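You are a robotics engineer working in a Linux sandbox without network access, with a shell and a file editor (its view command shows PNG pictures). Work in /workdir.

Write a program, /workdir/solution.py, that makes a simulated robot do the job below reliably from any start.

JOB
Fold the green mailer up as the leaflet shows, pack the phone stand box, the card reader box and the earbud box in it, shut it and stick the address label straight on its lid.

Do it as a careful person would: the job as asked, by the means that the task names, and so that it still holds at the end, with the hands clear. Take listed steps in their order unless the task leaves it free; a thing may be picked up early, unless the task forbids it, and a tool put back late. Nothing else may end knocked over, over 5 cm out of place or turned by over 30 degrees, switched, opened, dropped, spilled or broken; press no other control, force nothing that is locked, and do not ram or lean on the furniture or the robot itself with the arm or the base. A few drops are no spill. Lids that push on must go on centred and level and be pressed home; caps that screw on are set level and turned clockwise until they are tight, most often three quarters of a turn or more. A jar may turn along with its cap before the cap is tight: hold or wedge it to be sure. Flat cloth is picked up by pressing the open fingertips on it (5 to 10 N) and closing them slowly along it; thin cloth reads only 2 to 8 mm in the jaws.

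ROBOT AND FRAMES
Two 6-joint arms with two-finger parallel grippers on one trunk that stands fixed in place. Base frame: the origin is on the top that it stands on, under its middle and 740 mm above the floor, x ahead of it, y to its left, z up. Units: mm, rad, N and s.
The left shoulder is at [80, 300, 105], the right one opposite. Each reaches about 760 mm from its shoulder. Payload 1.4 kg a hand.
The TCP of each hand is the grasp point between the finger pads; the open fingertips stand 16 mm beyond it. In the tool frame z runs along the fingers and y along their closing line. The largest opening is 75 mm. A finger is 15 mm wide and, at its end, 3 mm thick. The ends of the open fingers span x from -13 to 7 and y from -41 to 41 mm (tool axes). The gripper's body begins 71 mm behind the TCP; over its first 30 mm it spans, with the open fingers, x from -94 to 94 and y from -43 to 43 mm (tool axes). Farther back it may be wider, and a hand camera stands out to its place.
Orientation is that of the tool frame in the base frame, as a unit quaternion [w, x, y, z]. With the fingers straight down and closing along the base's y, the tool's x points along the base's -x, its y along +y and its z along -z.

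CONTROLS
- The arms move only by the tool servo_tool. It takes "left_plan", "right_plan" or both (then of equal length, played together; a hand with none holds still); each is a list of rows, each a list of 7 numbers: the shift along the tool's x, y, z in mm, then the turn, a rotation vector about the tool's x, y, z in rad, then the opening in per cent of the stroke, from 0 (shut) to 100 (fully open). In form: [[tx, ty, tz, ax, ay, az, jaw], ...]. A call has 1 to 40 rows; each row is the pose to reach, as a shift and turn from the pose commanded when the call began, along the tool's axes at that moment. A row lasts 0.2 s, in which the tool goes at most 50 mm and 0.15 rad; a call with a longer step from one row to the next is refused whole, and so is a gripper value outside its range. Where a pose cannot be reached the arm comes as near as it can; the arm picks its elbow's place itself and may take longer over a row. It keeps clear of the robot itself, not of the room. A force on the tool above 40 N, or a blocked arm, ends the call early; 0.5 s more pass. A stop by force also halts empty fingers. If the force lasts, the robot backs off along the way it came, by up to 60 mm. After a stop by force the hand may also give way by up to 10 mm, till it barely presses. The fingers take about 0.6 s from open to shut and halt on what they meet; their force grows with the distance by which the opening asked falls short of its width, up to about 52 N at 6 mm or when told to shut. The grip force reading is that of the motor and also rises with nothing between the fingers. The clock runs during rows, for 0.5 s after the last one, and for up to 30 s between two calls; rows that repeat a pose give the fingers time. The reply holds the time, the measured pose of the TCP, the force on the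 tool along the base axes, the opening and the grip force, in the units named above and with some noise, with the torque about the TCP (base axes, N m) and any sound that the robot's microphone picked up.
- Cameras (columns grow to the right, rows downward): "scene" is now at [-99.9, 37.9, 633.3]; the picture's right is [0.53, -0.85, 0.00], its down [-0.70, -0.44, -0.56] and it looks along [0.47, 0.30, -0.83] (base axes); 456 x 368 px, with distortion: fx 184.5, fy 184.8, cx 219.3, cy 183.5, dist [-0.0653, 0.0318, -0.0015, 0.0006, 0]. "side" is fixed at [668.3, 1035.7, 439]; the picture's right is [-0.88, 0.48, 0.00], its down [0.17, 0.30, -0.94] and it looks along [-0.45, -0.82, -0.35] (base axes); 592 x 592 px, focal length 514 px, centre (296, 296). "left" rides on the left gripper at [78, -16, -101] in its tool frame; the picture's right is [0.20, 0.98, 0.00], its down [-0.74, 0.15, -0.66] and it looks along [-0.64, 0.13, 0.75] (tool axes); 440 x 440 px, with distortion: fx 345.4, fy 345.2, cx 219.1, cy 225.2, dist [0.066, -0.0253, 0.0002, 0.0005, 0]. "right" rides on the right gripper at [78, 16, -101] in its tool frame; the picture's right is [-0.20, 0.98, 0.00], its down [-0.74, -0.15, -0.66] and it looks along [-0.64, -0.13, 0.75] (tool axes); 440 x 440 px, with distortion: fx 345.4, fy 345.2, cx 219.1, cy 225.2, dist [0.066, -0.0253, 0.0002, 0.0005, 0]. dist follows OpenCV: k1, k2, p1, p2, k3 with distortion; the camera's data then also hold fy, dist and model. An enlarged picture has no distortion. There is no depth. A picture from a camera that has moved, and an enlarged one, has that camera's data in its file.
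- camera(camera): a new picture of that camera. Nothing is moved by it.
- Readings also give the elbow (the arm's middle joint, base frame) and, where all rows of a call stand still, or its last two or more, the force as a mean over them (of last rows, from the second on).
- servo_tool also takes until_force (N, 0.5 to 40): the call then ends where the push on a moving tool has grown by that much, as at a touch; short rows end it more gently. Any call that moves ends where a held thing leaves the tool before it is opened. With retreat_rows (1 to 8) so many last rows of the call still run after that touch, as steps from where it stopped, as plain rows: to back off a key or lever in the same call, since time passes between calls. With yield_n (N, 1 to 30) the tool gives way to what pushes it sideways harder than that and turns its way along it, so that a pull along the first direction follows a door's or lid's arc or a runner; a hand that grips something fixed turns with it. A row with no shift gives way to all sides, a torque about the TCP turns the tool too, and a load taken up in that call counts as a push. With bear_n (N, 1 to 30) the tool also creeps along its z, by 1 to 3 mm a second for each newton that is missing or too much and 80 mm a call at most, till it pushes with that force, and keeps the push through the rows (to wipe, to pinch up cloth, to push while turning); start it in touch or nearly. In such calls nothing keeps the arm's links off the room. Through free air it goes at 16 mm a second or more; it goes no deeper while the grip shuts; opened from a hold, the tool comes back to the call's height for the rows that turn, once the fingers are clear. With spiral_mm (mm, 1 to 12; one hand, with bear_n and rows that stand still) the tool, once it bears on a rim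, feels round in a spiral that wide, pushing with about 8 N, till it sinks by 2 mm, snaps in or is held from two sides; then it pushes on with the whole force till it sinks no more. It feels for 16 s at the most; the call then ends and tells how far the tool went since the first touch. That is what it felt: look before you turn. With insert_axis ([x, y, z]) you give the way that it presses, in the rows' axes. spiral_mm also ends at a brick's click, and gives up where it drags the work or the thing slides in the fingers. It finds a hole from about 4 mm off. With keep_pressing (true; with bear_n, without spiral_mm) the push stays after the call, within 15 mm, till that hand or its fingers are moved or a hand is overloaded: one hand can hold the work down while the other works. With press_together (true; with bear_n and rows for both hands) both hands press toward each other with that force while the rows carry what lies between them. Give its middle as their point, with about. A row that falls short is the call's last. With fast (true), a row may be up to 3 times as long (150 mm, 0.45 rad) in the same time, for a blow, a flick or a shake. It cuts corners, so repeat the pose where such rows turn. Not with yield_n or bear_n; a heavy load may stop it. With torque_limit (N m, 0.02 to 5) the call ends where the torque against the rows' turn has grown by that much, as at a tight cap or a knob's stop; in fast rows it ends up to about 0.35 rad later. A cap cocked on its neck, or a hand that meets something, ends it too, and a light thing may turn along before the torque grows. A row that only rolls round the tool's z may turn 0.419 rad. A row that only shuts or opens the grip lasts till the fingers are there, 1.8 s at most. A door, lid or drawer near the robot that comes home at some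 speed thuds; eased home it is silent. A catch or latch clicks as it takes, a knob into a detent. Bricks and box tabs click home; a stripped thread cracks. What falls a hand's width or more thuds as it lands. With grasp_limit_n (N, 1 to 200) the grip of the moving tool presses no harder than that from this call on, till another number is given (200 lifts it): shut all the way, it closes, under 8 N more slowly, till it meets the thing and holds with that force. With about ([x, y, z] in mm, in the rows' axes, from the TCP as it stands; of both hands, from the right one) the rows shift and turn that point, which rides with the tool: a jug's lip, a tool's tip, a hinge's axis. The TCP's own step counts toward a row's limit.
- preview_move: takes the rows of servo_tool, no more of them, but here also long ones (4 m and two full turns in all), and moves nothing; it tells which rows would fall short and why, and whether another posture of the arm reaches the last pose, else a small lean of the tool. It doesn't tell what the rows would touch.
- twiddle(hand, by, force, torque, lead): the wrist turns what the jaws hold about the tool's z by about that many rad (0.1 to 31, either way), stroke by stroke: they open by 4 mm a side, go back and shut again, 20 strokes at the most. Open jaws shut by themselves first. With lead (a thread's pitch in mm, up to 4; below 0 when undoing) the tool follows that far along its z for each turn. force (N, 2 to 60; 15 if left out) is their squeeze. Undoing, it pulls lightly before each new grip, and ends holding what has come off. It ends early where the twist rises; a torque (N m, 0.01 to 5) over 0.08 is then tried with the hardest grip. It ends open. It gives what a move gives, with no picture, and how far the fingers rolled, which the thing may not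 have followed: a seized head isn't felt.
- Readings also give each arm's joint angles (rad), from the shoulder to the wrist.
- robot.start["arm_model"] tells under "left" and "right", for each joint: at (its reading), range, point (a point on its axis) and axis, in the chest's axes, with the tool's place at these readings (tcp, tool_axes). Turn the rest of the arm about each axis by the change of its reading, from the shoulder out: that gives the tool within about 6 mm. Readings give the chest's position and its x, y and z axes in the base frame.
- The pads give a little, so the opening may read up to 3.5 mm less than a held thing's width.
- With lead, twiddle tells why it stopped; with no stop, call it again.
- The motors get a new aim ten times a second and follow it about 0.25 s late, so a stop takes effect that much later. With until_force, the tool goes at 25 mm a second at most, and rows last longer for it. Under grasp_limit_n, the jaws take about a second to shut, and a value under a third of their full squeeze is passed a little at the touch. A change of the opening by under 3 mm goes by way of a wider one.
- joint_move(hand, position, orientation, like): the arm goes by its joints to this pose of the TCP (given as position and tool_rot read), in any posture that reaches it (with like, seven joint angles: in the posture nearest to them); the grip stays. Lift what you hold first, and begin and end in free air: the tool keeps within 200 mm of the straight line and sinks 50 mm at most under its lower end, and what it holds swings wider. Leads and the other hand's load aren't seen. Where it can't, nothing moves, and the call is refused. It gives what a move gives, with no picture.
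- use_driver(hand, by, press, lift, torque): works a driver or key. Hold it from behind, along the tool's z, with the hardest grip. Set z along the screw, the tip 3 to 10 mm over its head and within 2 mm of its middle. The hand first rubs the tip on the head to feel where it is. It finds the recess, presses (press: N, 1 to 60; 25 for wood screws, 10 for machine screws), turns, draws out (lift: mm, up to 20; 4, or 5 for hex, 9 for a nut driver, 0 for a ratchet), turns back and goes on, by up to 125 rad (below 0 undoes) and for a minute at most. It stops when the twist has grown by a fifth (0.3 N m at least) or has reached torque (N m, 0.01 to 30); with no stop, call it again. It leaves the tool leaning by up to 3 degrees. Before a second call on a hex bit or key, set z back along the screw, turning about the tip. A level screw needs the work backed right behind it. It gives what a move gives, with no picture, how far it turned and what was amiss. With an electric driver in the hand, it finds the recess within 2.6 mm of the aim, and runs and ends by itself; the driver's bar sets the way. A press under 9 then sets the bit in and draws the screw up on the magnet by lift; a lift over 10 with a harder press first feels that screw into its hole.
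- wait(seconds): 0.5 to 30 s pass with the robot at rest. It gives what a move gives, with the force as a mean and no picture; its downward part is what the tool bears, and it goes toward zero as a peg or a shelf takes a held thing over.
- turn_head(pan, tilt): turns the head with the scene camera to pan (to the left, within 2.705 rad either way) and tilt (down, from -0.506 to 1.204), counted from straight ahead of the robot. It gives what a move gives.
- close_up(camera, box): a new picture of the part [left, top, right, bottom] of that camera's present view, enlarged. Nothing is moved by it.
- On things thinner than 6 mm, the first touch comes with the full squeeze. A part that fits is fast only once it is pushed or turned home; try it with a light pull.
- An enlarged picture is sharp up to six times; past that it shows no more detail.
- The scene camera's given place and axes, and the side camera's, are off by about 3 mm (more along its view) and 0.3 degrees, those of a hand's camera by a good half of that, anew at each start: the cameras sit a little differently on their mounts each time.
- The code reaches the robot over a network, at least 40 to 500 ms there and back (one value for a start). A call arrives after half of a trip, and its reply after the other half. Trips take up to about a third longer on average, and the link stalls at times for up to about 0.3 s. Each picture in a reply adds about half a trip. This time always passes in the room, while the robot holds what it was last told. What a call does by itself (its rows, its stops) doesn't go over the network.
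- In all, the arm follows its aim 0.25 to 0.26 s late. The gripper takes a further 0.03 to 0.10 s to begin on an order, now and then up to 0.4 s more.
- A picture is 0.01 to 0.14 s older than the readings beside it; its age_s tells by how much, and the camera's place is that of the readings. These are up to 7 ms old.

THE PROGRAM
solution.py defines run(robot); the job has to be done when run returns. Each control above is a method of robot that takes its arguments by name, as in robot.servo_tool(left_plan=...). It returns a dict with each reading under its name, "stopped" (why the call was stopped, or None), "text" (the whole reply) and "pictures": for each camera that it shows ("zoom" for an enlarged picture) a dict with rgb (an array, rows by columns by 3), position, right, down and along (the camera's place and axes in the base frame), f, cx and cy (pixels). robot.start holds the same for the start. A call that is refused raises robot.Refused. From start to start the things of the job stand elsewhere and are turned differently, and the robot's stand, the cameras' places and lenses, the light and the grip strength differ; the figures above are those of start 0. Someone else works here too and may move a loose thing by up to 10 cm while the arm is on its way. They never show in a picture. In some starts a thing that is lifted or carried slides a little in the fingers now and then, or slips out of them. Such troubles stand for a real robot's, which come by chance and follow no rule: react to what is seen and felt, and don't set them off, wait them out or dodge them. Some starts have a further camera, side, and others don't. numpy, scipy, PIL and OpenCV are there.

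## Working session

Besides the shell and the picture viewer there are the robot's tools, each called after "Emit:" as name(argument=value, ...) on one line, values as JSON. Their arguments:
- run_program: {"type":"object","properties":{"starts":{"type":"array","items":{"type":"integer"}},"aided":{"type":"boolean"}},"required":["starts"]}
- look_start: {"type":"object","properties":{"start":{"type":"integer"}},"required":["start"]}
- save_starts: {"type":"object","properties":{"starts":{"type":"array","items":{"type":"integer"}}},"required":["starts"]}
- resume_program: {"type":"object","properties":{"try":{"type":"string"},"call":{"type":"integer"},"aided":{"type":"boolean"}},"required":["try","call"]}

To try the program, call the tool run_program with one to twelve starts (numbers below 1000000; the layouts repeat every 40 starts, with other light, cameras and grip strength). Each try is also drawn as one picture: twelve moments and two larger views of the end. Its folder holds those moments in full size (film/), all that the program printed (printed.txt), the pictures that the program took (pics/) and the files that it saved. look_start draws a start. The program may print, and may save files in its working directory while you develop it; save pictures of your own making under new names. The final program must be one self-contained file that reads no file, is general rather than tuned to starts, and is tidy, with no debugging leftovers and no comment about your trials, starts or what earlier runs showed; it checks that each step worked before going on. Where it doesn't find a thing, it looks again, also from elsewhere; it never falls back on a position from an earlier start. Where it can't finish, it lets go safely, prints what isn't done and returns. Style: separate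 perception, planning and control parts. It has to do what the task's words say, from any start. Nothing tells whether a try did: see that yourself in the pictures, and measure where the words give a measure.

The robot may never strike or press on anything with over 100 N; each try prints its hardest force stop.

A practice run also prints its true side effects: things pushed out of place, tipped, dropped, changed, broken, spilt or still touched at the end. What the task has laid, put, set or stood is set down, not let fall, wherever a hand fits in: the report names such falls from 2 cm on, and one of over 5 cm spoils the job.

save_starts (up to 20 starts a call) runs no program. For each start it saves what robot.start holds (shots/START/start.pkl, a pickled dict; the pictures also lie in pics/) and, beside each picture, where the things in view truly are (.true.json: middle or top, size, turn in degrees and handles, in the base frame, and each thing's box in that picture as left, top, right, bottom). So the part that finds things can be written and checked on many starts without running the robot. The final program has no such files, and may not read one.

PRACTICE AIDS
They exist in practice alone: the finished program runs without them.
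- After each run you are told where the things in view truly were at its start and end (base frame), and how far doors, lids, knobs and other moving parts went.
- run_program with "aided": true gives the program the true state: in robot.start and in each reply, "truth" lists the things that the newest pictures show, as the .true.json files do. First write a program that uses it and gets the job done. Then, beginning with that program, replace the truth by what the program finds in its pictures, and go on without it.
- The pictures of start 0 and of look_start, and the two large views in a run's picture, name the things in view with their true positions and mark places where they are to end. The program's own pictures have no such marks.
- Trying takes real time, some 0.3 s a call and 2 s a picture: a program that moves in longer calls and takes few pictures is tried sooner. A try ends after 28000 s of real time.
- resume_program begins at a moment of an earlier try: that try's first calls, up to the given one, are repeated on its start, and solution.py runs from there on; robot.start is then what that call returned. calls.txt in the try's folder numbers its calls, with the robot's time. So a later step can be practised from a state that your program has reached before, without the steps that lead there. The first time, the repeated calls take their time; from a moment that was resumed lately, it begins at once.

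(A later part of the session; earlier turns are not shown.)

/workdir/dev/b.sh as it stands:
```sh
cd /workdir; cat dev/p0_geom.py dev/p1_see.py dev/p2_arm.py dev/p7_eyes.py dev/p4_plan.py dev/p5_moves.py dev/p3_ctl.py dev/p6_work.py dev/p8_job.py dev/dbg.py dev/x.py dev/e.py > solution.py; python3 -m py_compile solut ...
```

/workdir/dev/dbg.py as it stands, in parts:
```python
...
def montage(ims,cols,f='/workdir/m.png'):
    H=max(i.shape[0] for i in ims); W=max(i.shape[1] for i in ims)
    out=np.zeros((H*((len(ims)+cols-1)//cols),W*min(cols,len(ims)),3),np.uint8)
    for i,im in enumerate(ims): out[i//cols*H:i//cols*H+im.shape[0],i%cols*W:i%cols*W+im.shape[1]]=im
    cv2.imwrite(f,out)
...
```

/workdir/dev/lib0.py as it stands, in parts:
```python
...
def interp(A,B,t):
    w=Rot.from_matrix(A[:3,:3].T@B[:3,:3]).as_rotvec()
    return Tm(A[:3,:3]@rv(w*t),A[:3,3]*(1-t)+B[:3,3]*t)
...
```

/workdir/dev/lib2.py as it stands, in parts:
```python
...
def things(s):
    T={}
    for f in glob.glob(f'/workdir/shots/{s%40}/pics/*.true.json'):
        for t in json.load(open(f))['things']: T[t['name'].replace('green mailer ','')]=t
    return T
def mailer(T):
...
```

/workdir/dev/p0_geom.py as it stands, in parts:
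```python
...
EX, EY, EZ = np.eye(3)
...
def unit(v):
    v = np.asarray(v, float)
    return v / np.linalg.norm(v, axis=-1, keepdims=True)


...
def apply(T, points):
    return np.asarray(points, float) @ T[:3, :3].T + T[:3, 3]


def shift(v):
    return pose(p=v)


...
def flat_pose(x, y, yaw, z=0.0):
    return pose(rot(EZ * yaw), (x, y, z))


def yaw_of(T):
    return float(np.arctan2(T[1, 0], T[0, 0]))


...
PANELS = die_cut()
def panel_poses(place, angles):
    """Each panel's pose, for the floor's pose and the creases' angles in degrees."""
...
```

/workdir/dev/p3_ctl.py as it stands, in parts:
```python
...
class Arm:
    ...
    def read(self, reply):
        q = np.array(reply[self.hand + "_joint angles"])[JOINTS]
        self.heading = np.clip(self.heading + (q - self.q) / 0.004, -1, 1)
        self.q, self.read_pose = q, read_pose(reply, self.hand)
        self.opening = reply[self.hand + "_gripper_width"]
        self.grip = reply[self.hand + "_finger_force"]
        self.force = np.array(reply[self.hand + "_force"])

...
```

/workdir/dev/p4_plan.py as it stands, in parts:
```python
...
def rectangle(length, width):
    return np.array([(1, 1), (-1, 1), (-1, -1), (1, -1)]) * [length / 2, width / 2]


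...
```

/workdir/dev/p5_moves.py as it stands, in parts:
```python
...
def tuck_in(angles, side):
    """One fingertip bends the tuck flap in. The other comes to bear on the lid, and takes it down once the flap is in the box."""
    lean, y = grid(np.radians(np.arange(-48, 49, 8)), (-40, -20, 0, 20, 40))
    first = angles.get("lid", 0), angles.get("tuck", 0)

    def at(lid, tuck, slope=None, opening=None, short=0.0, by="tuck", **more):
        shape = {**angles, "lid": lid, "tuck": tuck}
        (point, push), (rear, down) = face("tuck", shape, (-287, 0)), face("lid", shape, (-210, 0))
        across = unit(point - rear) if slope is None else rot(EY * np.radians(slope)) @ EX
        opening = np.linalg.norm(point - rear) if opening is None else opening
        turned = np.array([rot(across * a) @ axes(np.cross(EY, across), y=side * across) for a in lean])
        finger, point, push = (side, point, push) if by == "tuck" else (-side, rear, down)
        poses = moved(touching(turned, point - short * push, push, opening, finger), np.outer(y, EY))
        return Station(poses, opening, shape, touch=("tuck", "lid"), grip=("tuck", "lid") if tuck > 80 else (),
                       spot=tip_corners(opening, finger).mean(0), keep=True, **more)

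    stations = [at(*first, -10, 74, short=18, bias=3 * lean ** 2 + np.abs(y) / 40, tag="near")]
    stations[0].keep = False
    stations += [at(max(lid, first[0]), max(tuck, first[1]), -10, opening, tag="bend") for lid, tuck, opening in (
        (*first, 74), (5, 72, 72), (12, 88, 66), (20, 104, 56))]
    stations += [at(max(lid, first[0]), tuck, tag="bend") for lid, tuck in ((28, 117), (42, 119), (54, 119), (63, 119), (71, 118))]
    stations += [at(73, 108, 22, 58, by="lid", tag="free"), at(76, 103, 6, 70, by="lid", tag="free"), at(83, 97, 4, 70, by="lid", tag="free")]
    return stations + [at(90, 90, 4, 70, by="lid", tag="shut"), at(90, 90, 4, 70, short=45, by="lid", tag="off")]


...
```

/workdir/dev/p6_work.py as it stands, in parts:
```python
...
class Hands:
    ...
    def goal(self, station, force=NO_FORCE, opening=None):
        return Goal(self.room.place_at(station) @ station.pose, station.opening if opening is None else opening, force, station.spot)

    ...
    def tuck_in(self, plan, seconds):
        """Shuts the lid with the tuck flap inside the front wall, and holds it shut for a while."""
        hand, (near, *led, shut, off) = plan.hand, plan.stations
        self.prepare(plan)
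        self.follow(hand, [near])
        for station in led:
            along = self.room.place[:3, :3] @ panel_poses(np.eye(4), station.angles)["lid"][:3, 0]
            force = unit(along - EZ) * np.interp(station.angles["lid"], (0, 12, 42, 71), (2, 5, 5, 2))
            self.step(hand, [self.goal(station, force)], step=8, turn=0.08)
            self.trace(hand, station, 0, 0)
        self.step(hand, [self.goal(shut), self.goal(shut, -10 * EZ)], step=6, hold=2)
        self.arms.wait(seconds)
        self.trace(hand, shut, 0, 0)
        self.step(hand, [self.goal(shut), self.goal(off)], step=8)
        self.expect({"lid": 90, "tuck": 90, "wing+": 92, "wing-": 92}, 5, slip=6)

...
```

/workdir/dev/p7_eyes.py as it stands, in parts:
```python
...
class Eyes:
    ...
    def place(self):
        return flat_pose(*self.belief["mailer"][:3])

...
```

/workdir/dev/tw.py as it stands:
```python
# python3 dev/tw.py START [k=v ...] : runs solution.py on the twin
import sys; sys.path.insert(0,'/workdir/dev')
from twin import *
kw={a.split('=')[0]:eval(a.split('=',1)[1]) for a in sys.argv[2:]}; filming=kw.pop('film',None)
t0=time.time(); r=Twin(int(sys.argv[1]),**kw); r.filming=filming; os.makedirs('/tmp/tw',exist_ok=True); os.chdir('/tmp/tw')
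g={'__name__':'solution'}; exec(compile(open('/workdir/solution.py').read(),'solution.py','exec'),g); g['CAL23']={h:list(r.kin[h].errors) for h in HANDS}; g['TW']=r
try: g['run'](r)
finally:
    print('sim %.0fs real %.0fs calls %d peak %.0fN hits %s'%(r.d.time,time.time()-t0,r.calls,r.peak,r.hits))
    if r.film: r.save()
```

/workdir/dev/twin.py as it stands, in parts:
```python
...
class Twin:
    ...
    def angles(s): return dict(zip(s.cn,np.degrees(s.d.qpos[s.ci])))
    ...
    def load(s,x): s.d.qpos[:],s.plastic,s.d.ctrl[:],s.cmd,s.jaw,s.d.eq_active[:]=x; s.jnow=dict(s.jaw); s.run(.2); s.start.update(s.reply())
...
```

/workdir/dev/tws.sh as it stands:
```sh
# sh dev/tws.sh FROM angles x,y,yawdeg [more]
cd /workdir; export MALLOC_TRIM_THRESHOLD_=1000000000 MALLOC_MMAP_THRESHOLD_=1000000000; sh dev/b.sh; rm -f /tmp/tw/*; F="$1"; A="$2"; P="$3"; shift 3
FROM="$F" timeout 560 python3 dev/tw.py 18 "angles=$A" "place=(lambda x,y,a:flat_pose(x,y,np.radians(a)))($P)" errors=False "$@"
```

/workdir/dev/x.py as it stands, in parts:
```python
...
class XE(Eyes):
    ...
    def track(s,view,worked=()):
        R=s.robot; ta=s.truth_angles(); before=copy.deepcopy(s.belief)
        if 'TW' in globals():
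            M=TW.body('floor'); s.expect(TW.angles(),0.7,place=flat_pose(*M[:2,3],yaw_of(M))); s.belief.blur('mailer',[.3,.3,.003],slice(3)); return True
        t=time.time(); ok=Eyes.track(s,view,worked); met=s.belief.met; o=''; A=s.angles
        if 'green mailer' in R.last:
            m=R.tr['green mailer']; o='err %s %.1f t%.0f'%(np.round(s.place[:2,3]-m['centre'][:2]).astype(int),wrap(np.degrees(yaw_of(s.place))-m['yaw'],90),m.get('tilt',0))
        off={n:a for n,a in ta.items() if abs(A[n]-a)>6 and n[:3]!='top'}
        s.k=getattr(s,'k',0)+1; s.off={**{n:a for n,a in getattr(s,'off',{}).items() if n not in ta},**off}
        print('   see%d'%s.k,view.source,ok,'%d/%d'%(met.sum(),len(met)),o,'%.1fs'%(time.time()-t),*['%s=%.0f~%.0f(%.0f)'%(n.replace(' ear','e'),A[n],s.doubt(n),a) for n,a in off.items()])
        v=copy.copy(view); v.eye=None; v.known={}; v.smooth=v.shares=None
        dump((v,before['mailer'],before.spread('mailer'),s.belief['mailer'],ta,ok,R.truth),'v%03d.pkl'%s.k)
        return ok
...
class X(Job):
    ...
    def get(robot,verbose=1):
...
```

```bash
cd /workdir; python3 - <<'E'
s=open('dev/x.py').read()
s=s.replace("place=flat_pose(*M[:2,3],yaw_of(M))); s.belief.blur","place=flat_pose(*M[:2,3],yaw_of(M))@shift(TW.P.get('off',(0,0,0)))); s.belief.blur")
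open('dev/x.py','w').write(s)
s=open('dev/p6_work.py').read()
s=s.replace("force = unit(along - EZ) * np.interp(station.angles[\"lid\"], (0, 12, 42, 71), (2, 5, 5, 2))","force = -EZ * np.interp(station.angles[\"lid\"], (0, 12, 42, 71), (2, 5, 4, 1))")
s=s.replace("""            along = self.room.place[:3, :3] @ panel_poses(np.eye(4), station.angles)["lid"][:3, 0]\n""","")
s=s.replace("self.goal(shut, -10 * EZ)], step=6","self.goal(shut, -4 * EZ)], step=6")
open('dev/p6_work.py','w').write(s)
E
for o in "" mu_t=.25 mu_f=.6 k=6 "off=(4,0,0)" "off=(-4,0,0)"; do echo "== $o"; sh dev/tws.sh ti "{$(cat dev/box.txt),'wing+':94,'wing-':94,'lid':-4,'tuck':53}" 290,-90,-150 "items='in'" $o >/dev/null; grep -E '^  (bend|free|shut)' /tmp/tw/log.txt | sed -n '4,9p;13p' | sed 's/.*M\[/[/; s/back=90//; s/y-*[0-9]* t0//' | tr '\n' '|'; echo; done
```

```text
== 
[0 0]   lid=21 tuck=109|[0 0]   lid=31 tuck=120|[-4  0]   lid=45 tuck=115|[-6  1]   lid=57 tuck=112|[-7  1]   lid=65 tuck=110|[-9  1]   lid=72 tuck=107|[-9  1]  front=86  lid=89 tuck=91|
== mu_t=.25
[0 0]   lid=21 tuck=109|[0 0]   lid=31 tuck=120|[-4  0]   lid=45 tuck=115|[-6  1]   lid=57 tuck=112|[-7  1]   lid=65 tuck=110|[-9  1]   lid=72 tuck=107|[-9  1]  front=86  lid=89 tuck=91|
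== mu_f=.6
[0 0]   lid=21 tuck=109|[0 0]   lid=23 tuck=124|[0 0]   lid=38 tuck=126|[0 0]   lid=51 tuck=126|[0 0]   lid=60 tuck=126|[0 0]   lid=68 tuck=125|[1 0]  front=86  lid=88 tuck=91|
== k=6
[0 0]   lid=21 tuck=105|[0 0]   lid=31 tuck=116|[-6  1]   lid=46 tuck=109|[-7  1]   lid=57 tuck=108|[-9  1]   lid=65 tuck=106|[-11   2]   lid=72 tuck=102|[-8  2]  front=86  lid=88 tuck=92|
== off=(4,0,0)
[-4  0]   lid=20 tuck=104|[-4  0]   lid=29 tuck=115|[-4  0]   lid=43 tuck=117|[-4  0]   lid=55 tuck=117|[-4  0]   lid=64 tuck=116|[-5  0]   lid=71 tuck=115|[-7  1]  front=86  lid=89 tuck=91|
== off=(-4,0,0)
[4 0]   lid=20 tuck=110|[4 0]   lid=30 tuck=122|[0 0]   lid=45 tuck=117|[-8  1]   lid=57 tuck=107|[-9  1]   lid=66 tuck=106|[-11   1]   lid=73 tuck=102|[-8  1]  front=86  lid=89 tuck=91|
```

```bash
cd /workdir; sed -i 's/((28, 117), (42, 119), (54, 119), (63, 119), (71, 118))/((28, 116), (42, 119), (54, 121), (63, 121), (71, 121))/' dev/p5_moves.py; sh dev/tws.sh "phone stand box" "{$(cat dev/box.txt),'wing+':94,'wing-':94,'lid':-4}" 300,0,0; grep -v '^  [^ ]' /tmp/tw/log.txt | cut -c1-150 | head -40; cat dev/p7_eyes.py
```

```text
Trouble('no way to do it was found')
sim 1s real 2s calls 0 peak 0N hits {}
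pack: no way to do it was found
pack: no way to do it was found
pack: no way to do it was found
pack: no way to do it was found
Traceback (most recent call last):
solution.Trouble: no way to do it was found


# ----------------------------------------------------------------------------
# Perception, part 2: what is believed about the things, the arms and the cameras
# ----------------------------------------------------------------------------

ITEMS = {"phone stand box": BoxShape("red", (100, 45, 17)), "card reader box": BoxShape("yellow", (70, 40, 17)),
         "earbud box": BoxShape("purple", (55, 55, 20))}
FEEDER, LEAFLET = (120, 118, 75), (420, 195, 270)
LABEL = BoxShape("white", (100, 92, 0.2), FEEDER[2])
LABEL_AHEAD = 37.0  # how far the label's middle lies from the feeder's, along the label's y
SHAPES = {"mailer": CARD_SHAPE, "label": LABEL, **ITEMS}


class Belief:
    """Named lists of numbers with their joint covariance."""

    def __init__(self):
        self.slot, self.mean, self.doubt = {}, np.zeros(0), np.zeros((0, 0))

    def __contains__(self, name):
        return name in self.slot

    def __getitem__(self, name):
        return self.mean[self.slot[name]]

    def spread(self, name):
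        return np.sqrt(np.diag(self.doubt)[self.slot[name]])

    def put(self, name, values, spread, part=slice(None)):
        """Sets values afresh, forgetting what was known of them."""
        if name not in self.slot:
            self.slot[name] = len(self.mean) + np.arange(len(values))
            self.mean, self.doubt = np.pad(self.mean, (0, len(values))), np.pad(self.doubt, (0, len(values)))
        at = self.slot[name][part]
        self.mean[at], self.doubt[at], self.doubt[:, at] = values, 0, 0
        self.doubt[at, at] = np.square(spread)

    def forget(self, name):
        del self.slot[name]

    def blur(self, name, spread, part=slice(None), keep=1.0):
        """Adds doubt to some values, after shrinking them to a share."""
        at = self.slot[name][part]
        self.mean[at] *= keep
        self.doubt[at] *= keep
        self.doubt[:, at] *= keep
        self.doubt[at, at] += np.square(spread)

    def sensitivity(self, source, eye):
        """How a camera shifts and turns, in its own axes, with all the values; eye(errors) gives its pose."""
        errors, H = self[source], np.zeros((6, len(self.mean)))
        back = inv(eye(errors))
        for at, step in zip(self.slot[source], np.eye(len(errors)) * 1e-5):
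            D = back @ eye(errors + step)
            H[:, at] = np.r_[D[:3, 3], D[2, 1], D[0, 2], D[1, 0]] / 1e-5
        return H

    def fit(self, view, name, rough=False):
        """Fits a thing to a picture, and takes over what that tells if the fit is good."""
        shape, camera, values = SHAPES[name], view.eye(self[view.source]), self[name]
        H = np.vstack([self.sensitivity(view.source, view.eye), np.eye(len(self.mean))[self.slot[name]]])
        L = np.linalg.cholesky(H @ self.doubt @ H.T + 1e-10 * np.eye(len(H)))

        def model(z):
            y = L @ z
            return camera @ pose(rot(y[3:6]), y[:3]), shape.poses(values + y[6:])

        z = fit_outline(view, shape, model, np.zeros(len(H)), 9) if rough else np.zeros(len(H))
        if shape is CARD_SHAPE:
            z, doubt, parts, met = best_fit(view, shape, model, fit_edges(view, shape, model, z, (12, 7, 4))[0] if rough else z)
        else:
            z, doubt, parts, met = fit_edges(view, shape, model, z, (7, 4, 2.5, 2))
        good = met.sum() >= max(15, 0.5 * len(met)) and np.abs(z).max() < 5
        if good:
            gain = self.doubt @ np.linalg.solve(L, H).T
            self.mean = self.mean + gain @ z
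            self.doubt = self.doubt + gain @ (doubt - np.eye(len(z))) @ gain.T
            view.pose = view.eye(self[view.source])
        self.sought, self.met = parts, met
        return good


def top_view(view, image, height, low, high, cell):
    """An image of a view as seen from above on a level plane, rows along x, and where the view shows that plane."""
    x, y = np.meshgrid(np.arange(low[0], high[0], cell), np.arange(low[1], high[1], cell), indexing="ij")
    uv = view.project(np.stack([x, y, 0 * x + height], -1))
    return view.sample(image, uv), view.clear(uv)


def search_mailer(view, cell=5.0, radius=66):
    """Where the flat blank best covers the green in a picture, and what share of it is seen there."""
    low = np.array([-500.0, -1000.0])
    green, clear = top_view(view, view.colour("green"), CARD, low, (1000, 1000), cell)
    votes, best = (np.where(green > 0.04, 1, -1) * clear).astype(np.float32), (0, None)
    for yaw in np.radians(np.arange(0, 360, 5)):
        stamp = np.zeros((2 * radius + 1,) * 2, np.float32)
        for panel in PANELS.values():
            cv2.fillPoly(stamp, [np.round((panel.outline @ rot(EZ * yaw)[:2, :2].T)[:, ::-1] / cell + radius).astype(np.int32)], 1)
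        _, score, _, at = cv2.minMaxLoc(cv2.matchTemplate(votes, stamp, cv2.TM_CCORR) / stamp.sum())
        if score > best[0]:
            best = score, [*(low + (np.array(at[::-1]) + radius) * cell), wrap(yaw)]
    return best[1], best[0]


def search_box(view, shape, near=None):
    """Where patches of a box's colour and of about its size lie, the likeliest or nearest first."""
    mask = ((view.colour(shape.colour) > 0.06) & (view.blocked == 0)).astype(np.uint8)
    count, _, stats, middles = cv2.connectedComponentsWithStats(cv2.morphologyEx(mask, cv2.MORPH_CLOSE, np.ones((3, 3))))
    found, half = [], shape.size[2] / 2
    for area, middle in zip(stats[1:, 4], view.ground(middles[1:], shape.foot + half) if count > 1 else ()):
        whole = cv2.contourArea(cv2.convexHull(view.project(middle + shape.corners - EZ * half).astype(np.float32)))
        if 0.3 < area / max(whole, 1) < 1.8 and np.linalg.norm(middle[:2]) < 1100:
            found.append((abs(np.log(area / whole)) if near is None else np.linalg.norm(middle[:2] - near[:2]), *middle[:2]))
    return [np.array(each[1:]) for each in sorted(found)]


def feeder_side(view, xy, yaw):
    """The label's yaw at which its feeder best covers the dark grey round it, and what share of the feeder is that grey."""
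    def patch(shape, T):
        mask = np.zeros_like(view.blocked)
        cv2.fillConvexPoly(mask, cv2.convexHull(view.project(apply(T, shape.corners)).astype(np.int32)), 1)
        return (mask > 0) & (view.blocked == 0)

    label = patch(LABEL, LABEL.poses([*xy, yaw])["box"])
    if not label.any():
        return yaw, 0.0
    dark = (view.light < 0.5 * np.percentile(view.light[label], 90)) & (view.shares[..., 2] > view.shares[..., 0] - 0.01) & (view.colour("green") < 0.04)
    yaws = yaw + np.arange(4) * np.pi / 2
    bodies = [patch(BoxShape(None, FEEDER), flat_pose(*xy, a) @ shift(-LABEL_AHEAD * EY)) & ~label for a in yaws]
    best = np.argmax([(2 * dark[body] - 1).sum() for body in bodies])
    return wrap(yaws[best]), dark[bodies[best]].sum() / max(bodies[best].sum(), 1)


class Ground:
    """A map of where bare table has been seen."""

    CELL, LOW, HIGH = 8.0, np.array([-600.0, -1000.0]), np.array([1000.0, 1000.0])

    def __init__(self, view, place):
        """Learns the table's colour from beside the blank."""
        uv = view.project(apply(place, [(x, y, 0) for x in np.arange(-300, 100, 10) for y in np.arange(-260, 261, 10)]))[None]
        shares = view.sample(view.shares, uv)[view.clear(uv) & (view.sample(view.colour("green"), uv) < 0.03) & (view.sample(view.shares[..., 0] - view.shares[..., 2], uv) > 0.03)]
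        self.tint = np.median(shares - shares[:, 1:2], 0)
        self.bare, self.white = np.zeros((2, *np.ceil((self.HIGH - self.LOW) / self.CELL).astype(int)), bool)
        self.front = place[:3, 0]

    def add(self, view):
        off = np.linalg.norm(view.shares - view.shares[..., 1:2] - self.tint, axis=2).astype(np.float32)
        off, clear = top_view(view, off, 0, self.LOW, self.HIGH, self.CELL)
        self.bare |= cv2.morphologyEx((clear & (off < 0.035)).astype(np.uint8), cv2.MORPH_OPEN, np.ones((3, 3))) > 0
        self.white |= clear & (top_view(view, view.colour("white"), 0, self.LOW, self.HIGH, self.CELL)[0] > 0.02)

    def cells(self, xy):
        return np.clip(np.round((np.asarray(xy)[..., :2] - self.LOW) / self.CELL).astype(int), 0, np.array(self.bare.shape) - 1)

    def outline(self):
        """The table's outline: the hull of the larger bare patches."""
        _, patches, stats, _ = cv2.connectedComponentsWithStats(self.bare.astype(np.uint8))
        cells = np.argwhere(self.bare & (stats[patches, 4] > 80))
        return cv2.convexHull((self.LOW + cells * self.CELL).astype(np.float32))

    def fixtures(self):
        """The leaflet's stand, and the walls that may rise from the table's back and ends."""
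        middle, size, angle = cv2.minAreaRect(self.outline())
        table, cells = flat_pose(*middle, np.radians(angle)), np.argwhere(self.white)
        on_table = (np.abs(apply(inv(table), np.c_[self.LOW + cells * self.CELL, np.zeros(len(cells))])[:, :2]) < np.array(size) / 2 - 25).all(1)
        white = np.zeros(self.white.shape, np.uint8)
        white[tuple(cells[on_table].T)] = 1
        white = cv2.morphologyEx(cv2.morphologyEx(white, cv2.MORPH_CLOSE, np.ones((7, 7))), cv2.MORPH_OPEN, np.ones((5, 5)))
        _, patches, stats, _ = cv2.connectedComponentsWithStats(white)
        sheet = self.LOW + np.argwhere(patches == 1 + np.argmax(np.r_[stats[1:, 4], 0])) * self.CELL
        sheet, seen = np.c_[sheet, np.zeros(len(sheet))], len(sheet) > 350
        ways = np.array([sign * table[:3, int(size[1] < size[0])] for sign in (1, -1)])
        front = ways[np.argmax(ways @ (table[:3, 3] - sheet.mean(0) if seen else self.front))]
        along, found = np.cross(front, EZ), {}
        for name, out, reach in (("back wall", -front, min(size) / 2), ("end wall", along, max(size) / 2), ("other end wall", -along, max(size) / 2)):
            found[name] = Solid(pose(axes(out, x=EZ), table[:3, 3] + out * reach), rectangle(4000, 4000), 20, 2000)
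        if seen:
            foot = np.percentile(sheet @ front, 99.5) + self.CELL
            ends = np.percentile(sheet[sheet @ front > foot - 70] @ along, (0, 100))
            spare = 10 + max(0, LEAFLET[0] - np.ptp(ends))
            found["leaflet"] = Solid(pose(np.column_stack([front, EZ, along]), foot * front),
                                     [(0, 0), (-0.7 * LEAFLET[1], LEAFLET[2]), (-LEAFLET[1], 0)], ends[0] - spare, ends[1] + spare)
        return found

    def room_at(self, xy):
        """How far bare table reaches all round some points."""
        distance = cv2.distanceTransform(self.bare.astype(np.uint8), cv2.DIST_L2, 3) * self.CELL
        return distance[tuple(np.moveaxis(self.cells(xy), -1, 0))]


def best_yaw(view, shape, xy):
    patches, yaws = Patches(view, shape.colour, 110), np.radians(np.arange(0, 180, 9))
    return yaws[np.argmin([(patches.misses(shape, view.pose, shape.poses([*xy, yaw])) ** 2).sum() for yaw in yaws])]


class Eyes:
    """Takes pictures and keeps the belief up to date with them."""

    def __init__(self, arms):
        self.arms, self.robot, self.belief = arms, arms.robot, Belief()
        self.belief.put("scene", np.zeros(6), [2.5, 2.5, 5, .005, .005, .005])
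        for hand in HANDS:
            self.belief.put(hand, arms[hand].kin.errors, Kinematics.SPREAD)
        self.posture = {hand: arms[hand].q for hand in HANDS}
        self.head = self.robot.start["pictures"]["scene"]

    def prepared(self, view, source, eye):
        """A view from the best-known place of its camera, with the robot blocked out."""
        view.source, view.eye, view.pose = source, eye, eye(self.belief[source])
        for hand in HANDS:
            arm, doubt = self.arms[hand], min(2.5 + 400 * self.belief.spread(hand)[:3].min(), 12)
            view.block_hand(arm.pose, arm.opening, 3.5 if hand == source else doubt)
            balls = np.c_[arm_balls(arm.kin, arm.true_q, arm.opening), RADII][RADII > 9]
            view.block_balls(np.vstack([balls[-9:] if hand == source else balls + [0, 0, 0, doubt / 2], [(*arm.kin.base[:2], z, 45) for z in (20, 60)]]))
        view.block_balls(POLE[:-2])
        return view

    def scene_view(self, picture):
        view = View(picture)
        given = view.pose
        return self.prepared(view, "scene", lambda errors: given @ pose(rot(errors[3:]), errors[:3]))

    def hand_view(self, hand, picture=None):
        picture = picture or self.arms.take(self.robot.camera(camera=hand))["pictures"][hand]
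        arm = self.arms[hand]
        q, heading, keep = arm.q, arm.heading, np.exp(-np.linalg.norm(arm.q - self.posture[hand]) / 0.6)
        self.belief.blur(hand, Kinematics.SPREAD[Kinematics.LOCAL] * np.sqrt(1 - keep ** 2), Kinematics.LOCAL, keep)
        self.posture[hand] = q
        return self.prepared(View(picture), hand, lambda errors: arm.camera(q, heading, errors))

    def turn_head(self, point):
        pan = np.clip(np.arctan2(point[1], point[0] + 160), -2.7, 2.7)
        self.arms.take(self.robot.turn_head(pan=float(pan), tilt=float(min(np.arctan2(630, np.hypot(point[0] + 100, point[1])), 1.2))))
        return self.whole_view()

    def whole_view(self):
        self.head = self.arms.take(self.robot.camera(camera="scene"))["pictures"]["scene"]
        return self.scene_view(self.head)

    def head_view(self, point, radius):
        """An enlarged picture of a ball, from the head."""
        points = point + radius * np.vstack([np.eye(3), -np.eye(3)[:2]])
        head = View(self.head)
        if not head.shows(head.project(points), 0).all():
            head = self.turn_head(point)
        uv = np.clip(head.project(points), 0, head.size)
        half = min(max(np.ptp(uv, axis=0).max() / 2, 36), head.size.min() / 2)
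        middle = np.clip((uv.min(0) + uv.max(0)) / 2, half, head.size - half)
        box = [int(v) for v in (*(middle - half), *(middle + half))]
        return self.scene_view(self.arms.take(self.robot.close_up(camera="scene", box=box))["pictures"]["zoom"])

    def fit(self, view, name, rough=False):
        good = self.belief.fit(view, name, rough)
        self.recall(self.belief)
        return good

    def find_box(self, view, name):
        """Looks for a box anywhere in a picture; one from the head is enlarged for it."""
        shape, known = SHAPES[name], name in self.belief
        for xy in search_box(view, shape, self.belief[name] if known else None)[:3]:
            if shape is LABEL and feeder_side(view, xy, best_yaw(view, shape, xy))[1] < 0.5:
                continue
            close = self.head_view(np.r_[xy, shape.foot], 0.5 * shape.size[0] + 50) if view.source == "scene" else view
            xy = [*search_box(close, shape, xy), xy][0]
            yaw, was = best_yaw(close, shape, xy), self.belief[name][2] if known else 0.0
            yaw = was + wrap(yaw - was, np.pi / 2 if shape.size[0] == shape.size[1] else np.pi)
            before = copy.deepcopy(self.belief)
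            self.belief.put(name, [*xy, feeder_side(close, xy, yaw)[0] if shape is LABEL else yaw], [12, 12, 0.2])
            if self.fit(close, name, rough=shape is not LABEL):
                return True
            self.recall(before)
        return False

    def sees_top(self, view, name, T):
        """Whether most of a box's top, in some pose, shows the box's colour."""
        shape = SHAPES[name]
        x, y = np.meshgrid(*[np.linspace(-0.4, 0.4, 9) * size for size in shape.size[:2]])
        uv = view.project(apply(T, np.stack([x, y, 0 * x + shape.size[2]], -1)))
        shown = view.sample(view.colour(shape.colour), uv)[view.clear(uv)]
        return len(shown) > 10 and np.mean(shown > 0.05) > 0.6

    def find_blank(self, view):
        place, share = search_mailer(view)
        if share < 0.3:
            return False
        self.belief.put("mailer", np.r_[place, np.zeros(len(CARD_SHAPE.creases))], np.r_[10, 10, 0.06, np.full(len(CARD_SHAPE.creases), 0.1)])
        self.ground = Ground(view, self.place)
        self.ground.add(view)
        return self.fit(self.head_view(apply(self.place, (-60, 0, 0)), 240), "mailer")

    def track(self, view, worked=()):
        """Fits the mailer to a picture. Panels that are not where they were thought to be are sought all round their creases.

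        So are those just worked on, if the picture does not show them. A mailer that fits nowhere near is sought farther off."""
        self.belief.blur("mailer", [0.5, 0.5, 0.003], slice(3))
        before = copy.deepcopy(self.belief)
        good = self.fit(view, "mailer")
        for part, name in enumerate(CARD_SHAPE.creases, 1):
            met = self.belief.met[self.belief.sought == part]
            if (met.sum() < max(8, 0.75 * len(met)) if name in worked else good and len(met) >= 10 and met.mean() < 0.3):
                if self.seek_panel(view, name, before, good):
                    good = True
                elif good and met.sum() < 0.5 * len(met):
                    self.belief.put("mailer", before["mailer"][2 + part], before.spread("mailer")[2 + part], 2 + part)
        if not good and len(self.belief.met) >= 30:
            self.belief.blur("mailer", [40, 40, 0.15], slice(3))
            good = self.fit(view, "mailer", rough=True) and self.belief.met.mean() > 0.6
            if not good:
                self.recall(before)
        return good

    def seek_panel(self, view, name, before, good):
        """Tries a crease at all its angles. If one fits clearly better, the picture is fitted anew from the belief before it."""
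        at, tried, scores = CARD_SHAPE.creases.index(name), np.arange(-30, 140, 3.0), []
        values, fitted = self.belief["mailer"], self.belief
        beyond = [3 + i for i, each in enumerate(CARD_SHAPE.creases) if PANELS[each].parent == name]
        values[beyond] = before["mailer"][beyond]
        for values[3 + at] in tried:
            scores.append(agreement(Edges(view, CARD_SHAPE, view.pose, CARD_SHAPE.poses(values)).met(2.5 if good else 6)))
        self.belief = copy.deepcopy(before)
        self.belief.put("mailer", tried[np.argmax(scores)], 5, 3 + at)
        better = self.fit(view, "mailer") and agreement(self.belief.met) > agreement(fitted.met) + 10
        met = self.belief.met[self.belief.sought == 1 + at]
        if better and met.sum() >= max(8, 0.6 * len(met)):
            before.put("mailer", self.belief["mailer"][3 + at], 5, 3 + at)
            return True
        self.recall(fitted)
        view.pose = view.eye(fitted[view.source])
        return False

    def doubt(self, name):
        """By how many degrees a crease's angle is in doubt."""
        return self.belief.spread("mailer")[3 + CARD_SHAPE.creases.index(name)]

    def recall(self, belief):
        self.belief = belief
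        for hand in HANDS:
            self.arms[hand].kin.adopt(belief[hand])

    def expect(self, angles=(), spread=3.0, place=None, slip=0.0):
        """Takes note of what a move should have done to the mailer, and by how many mm that may have slipped."""
        if slip:
            folded, spreads = np.abs(self.belief["mailer"][3:]) > 8, self.belief.spread("mailer")[3:]
            self.belief.blur("mailer", np.where(folded, 3.0 * (spreads < 6), 1.2 * (spreads < 2)), slice(3, None))
        for name in angles:
            self.belief.put("mailer", angles[name], spread, 3 + CARD_SHAPE.creases.index(name))
        if place is not None:
            self.belief.put("mailer", [*place[:2, 3], yaw_of(place)], np.zeros(3), slice(3))
        self.belief.blur("mailer", [slip, slip, slip / 120], slice(3))

    def solids(self):
        """The loose things that have been found."""
        found = {name: Box(shape.poses(self.belief[name])["box"], shape.size) for name, shape in ITEMS.items() if name in self.belief}
        if "label" in self.belief:
            place = flat_pose(*self.belief["label"])
            found["feeder"] = Box(place @ shift(-LABEL_AHEAD * EY), FEEDER)
            found["label"] = Box(place @ shift((LABEL.foot - 2) * EZ), (*LABEL.size[:2], 4))
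        return found

    @property
    def place(self):
        return flat_pose(*self.belief["mailer"][:3])

    @property
    def angles(self):
        return dict(zip(CARD_SHAPE.creases, self.belief["mailer"][3:]))
```

```bash
cd /workdir; cat dev/lib2.py; cat dev/t52.py; cat dev/t48.py; cat dev/dbg.py | head -50
```

```text
import sys,os; os.environ['OPENBLAS_NUM_THREADS']='1'; sys.path.insert(0,'/workdir/dev')
for _f in ('p0_geom','p1_see','p2_arm','p4_plan','p5_moves','p3_ctl','p7_eyes','p6_work','p8_job','dbg','x'): exec(compile(open(f'/workdir/dev/{_f}.py').read(),_f,'exec'))
def things(s):
    T={}
    for f in glob.glob(f'/workdir/shots/{s%40}/pics/*.true.json'):
        for t in json.load(open(f))['things']: T[t['name'].replace('green mailer ','')]=t
    return T
def mailer(T):
    m=T['green mailer']; y=np.radians(m['yaw']); c=np.array(m['centre'][:2]); best=None
    for k in range(4):
        M=flat_pose(*c,y+k*np.pi/2); e=0
        for n,p in PANELS.items():
            if n in TN and TN[n] in T: e+=np.linalg.norm(apply(M,[*p.outline.mean(0),0])[:2]-T[TN[n]]['centre'][:2])
        if 'inside' in T: e+=np.linalg.norm(apply(M,[-4,0,0])[:2]-T['inside']['top'][:2])
        if best is None or e<best[0]: best=e,M
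    return best[1]
class FR:
    def __init__(s,n): s.start=pickle.load(open(f'/workdir/shots/{n}/start.pkl','rb'))
ST=pickle.load(open('/workdir/shots/23/start.pkl','rb'))
KINS={h:Kinematics(ST['arm_model'][h],np.array(ST['chest position'])) for h in HANDS}
_s=open('/workdir/dev/lib.py').read(); exec(_s[_s.index('def bdr'):])
def room_of(s):
    T=things(s); th={n:Box(flat_pose(*T[n]['centre'][:2],np.radians(T[n]['yaw'])),sp.size) for n,sp in ITEMS.items() if n in T}
    if 'label feeder' in T: th['feeder']=Box(flat_pose(*T['label feeder']['centre'][:2],np.radians(T['label feeder']['yaw'])),FEEDER)
    return Room(KINS,mailer(T),th)
def why(r,hand,st,balls=()):
    """prints where a chain gets stuck and what blocks the survivors"""
    c=r.chain(hand,st,balls)
    if np.isfinite(c): print('  ok',hand,'%.1f'%c,bdr(st[len(st)//2].pose)); return
    k=r.stuck; s=st[k]; which=r.trail[-1][0] if k and s.keep else np.flatnonzero(np.isfinite(s.bias)); kin=r.kins[hand]
    T=r.place_at(s)@s.poses[which]; q=kin.solve(T)[0]; ok=(kin.slack(T)>.04)&(np.abs(q[:,4]-np.pi/2)<1.35); o=[]
    if ok.any():
        C=arm_balls(kin,q[ok],s.opening); W={n:clearance(C,{n:v},('table',*s.touch),s.grip) for n,v in r.solids(s.angles,s.place).items()}
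        W['table']=clearance(C,{},s.touch); W['robot']=robot_clearance(kin,C,balls); M=np.array(list(W.values())); best=np.argsort(-M.min(0))[:2]
        o=[(bdr(s.poses[which[ok]][i]),list(W)[M[:,i].argmin()],round(float(M[:,i].min()),1)) for i in best]
    print('  stuck',hand,k,'/',len(st),s.tag,'n',len(which),'reach',int(ok.sum()),o)
from lib2 import *
def ck(run,tag): return fix(undump(sorted(glob.glob(f'/workdir/runs/{run}/ck_{tag}*'))[-1])[0])
if __name__=='__main__':
  for s in (18,0,23,9,21,25):
    c=ck(f'058_start{s}','survey'); print(s,list(c.room.things),list(c.room.fixtures),[round(c.room.inland((x,y))) for x,y in ((355,20),(355,160),(355,-140))])
  c=ck('058_start21','crease'); r=c.room
  for P in [r.place]+BACK_PLACES:
    t=time.time(); p=plan_fold_back(r.at(P),c.angles); print(np.round(P[:2,3]),round(np.degrees(yaw_of(P))),'%.0f'%r.card_clearance(P,c.angles),p and (p.hand,round(p.cost,1)),'%.1fs'%(time.time()-t),flush=True)
from lib2 import *
from multiprocessing import Pool
SHUT={n:90 for n in CARD_SHAPE.creases}
PL=eval(sys.argv[1])
def f(s):
    T=things(s); room=room_of(s); 
    if 'address label' not in T: return '%d none'%s
    l=np.array(T['address label']['centre'][:2]); a=np.radians(T['address label']['yaw']-90); d=np.array([np.cos(a),np.sin(a)])
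    if 'label feeder' in T: assert d@(l-T['label feeder']['centre'][:2])>30
    pass; place=flat_pose(*l,np.arctan2(d[1],d[0])-np.pi/2)
    room.things={'feeder':Box(place@shift(-LABEL_AHEAD*EY),FEEDER),'label':Box(place@shift(73*EZ),(100,92,4))}
    o='%2d (%d,%d) out%4.0f '%(s,*l,np.degrees(np.arctan2(d[1],d[0])))
    room.place=flat_pose(900,0,0)
    st=carry_label(SHUT,inv(room.place)@place@shift(75*EZ),[np.eye(4)],1)[:5]
    o+='take '+' '.join('%s%.1f'%(h[0],room.chain(h,st)) for h in HANDS)+' | '
    for p in PL:
        room.place=flat_pose(p[0],p[1],np.radians(p[2]))
        if room.card_clearance(room.place,SHUT)<5: o+=' clash     '; continue
        pl=plan_label(room,SHUT,place)
        if pl:
            G=inv(place)@room.place@pl.stations[1].pose
            o+=' %s%.1f      '%(pl.hand[0],pl.cost)
        else: o+=' -         '
    return o
for o in Pool(2).imap(f,range(40)): print(o,flush=True)
import pickle, json, glob, time
np.set_printoptions(precision=2, suppress=True, linewidth=200)
def draw(view,camera,poses,k=1):
    im=(255*(view.rgb[:,:,::-1]/255.)**0.7).astype(np.uint8).copy()
    if k!=1: im=cv2.resize(im,None,fx=k,fy=k,interpolation=cv2.INTER_CUBIC)
    for n,T in poses.items():
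        z=CARD if apply(inv(T),camera[:3,3])[2]>1.5 else 0
        for a,b in PANELS[n].cuts:
            P=np.linspace([*a,z],[*b,z],max(2,int(np.linalg.norm(a-b)/2))); P=apply(T,P)
            hid=CARD_SHAPE.hides(poses,camera[:3,3],P,np.array([list(PANELS).index(n)]*len(P)))
            for (u,v),hd in zip((view.project(P,camera)+0.5)*k-0.5,hid):
                if not hd and 0<=u<im.shape[1]-1 and 0<=v<im.shape[0]-1: im[int(round(v)),int(round(u))]=(0,0,255)
    return im
def true_place(truth):
    T={t['name'].replace('green mailer ',''):t for t in truth}; m=T['green mailer']
    ref={'front wall':(HALF_X,0),'back wall':(-HALF_X,0),'left outer wall':(0,-HALF_Y),'right outer wall':(0,HALF_Y)}
    A=[(0,0)];B=[m['centre'][:2]]
    for k,v in ref.items():
        if k in T: A.append(v);B.append(T[k]['pivot'][:2])
    y0=np.radians(m['yaw']-90); A=np.array(A,float);B=np.array(B,float)
    if len(A)>2:
        a=A-A.mean(0);b=B-B.mean(0); y=np.arctan2((a[:,0]*b[:,1]-a[:,1]*b[:,0]).sum(),(a*b).sum()); y0+=np.clip(wrap(y-y0),-.009,.009)
    R=rot(EZ*y0); t=B.mean(0)-R[:2,:2]@A.mean(0); return pose(R,[*t,0])
def montage(ims,cols,f='/workdir/m.png'):
    H=max(i.shape[0] for i in ims); W=max(i.shape[1] for i in ims)
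    out=np.zeros((H*((len(ims)+cols-1)//cols),W*min(cols,len(ims)),3),np.uint8)
    for i,im in enumerate(ims): out[i//cols*H:i//cols*H+im.shape[0],i%cols*W:i%cols*W+im.shape[1]]=im
    cv2.imwrite(f,out)
class Pk(pickle.Pickler):
    def persistent_id(s,o): return o.__name__ if isinstance(o,type) and globals().get(o.__name__) is o and o.__module__==Pk.__module__ else None
class Un(pickle.Unpickler):
    def persistent_load(s,n): return globals()[n]
def dump(o,f):
    with open(f,'wb') as h: Pk(h).dump(o)
def undump(f): return Un(open(f,'rb')).load()
```

```bash
cd /workdir/dev; cat > t71.py <<'E'
from lib2 import *
ims=[]
for s in eval(sys.argv[1]):
    T=things(s); M=mailer(T); K=0.2; im=np.full((230,330,3),255,np.uint8)
    px=lambda P:np.round(np.c_[165-np.asarray(P)[:,1]*K,170-np.asarray(P)[:,0]*K]).astype(np.int32)
    for n,p in PANELS.items(): cv2.fillPoly(im,[px(apply(M,np.c_[p.outline,np.zeros(len(p.outline))]))],(60,90,30) if n=='front' else (120,190,110))
    for n,t in T.items():
        c={'phone stand box':(0,0,220),'card reader box':(0,200,220),'earbud box':(200,0,160),'label feeder':(60,60,60),'address label':(255,160,0)}.get(n)
        if 'leaflet' in n: c=(160,160,160)
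        if c and 'size' in t: cv2.polylines(im,[px(apply(flat_pose(*t['centre'][:2],np.radians(t['yaw'])),np.c_[rectangle(*t['size'][:2]),np.zeros(4)]))],True,c,2)
    for b,r in(((0,0),48),((60,300),60),((60,-300),60)): cv2.circle(im,tuple(map(int,px([b])[0])),int(r*K),(0,0,0),-1)
    for b in((60,300),(60,-300)): cv2.circle(im,tuple(map(int,px([b])[0])),int(480*K),(200,200,200),1)
    cv2.putText(im,str(s),(3,18),0,.6,(0,0,0),2); cv2.rectangle(im,(0,0),(329,229),(0,0,0),1); ims.append(im)
montage(ims,5)
E
python3 t71.py "[0,1,2,9,10,18,23,27,29,30,31,4,6,36,38,5,11,13,16,33,37,26,34,39,35]"; python3 -c "
import json,glob
print(json.load(open(glob.glob('/workdir/shots/5/pics/*scene.true.json')[0])).keys()); print([t['name'] for t in json.load(open(glob.glob('/workdir/shots/5/pics/*scene.true.json')[0]))['things']])"
```

```text
dict_keys(['time_s', 'things'])
['green mailer', 'phone stand box', 'green mailer inside', 'card reader box', 'earbud box', 'address label', 'green mailer right front ear', 'green mailer front wall', 'green mailer right outer wall', 'green mailer right wall top', 'green mailer right inner wall', 'green mailer right back ear', 'green mailer left front ear', 'label feeder', 'green mailer back wall', 'green mailer left outer wall']
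```

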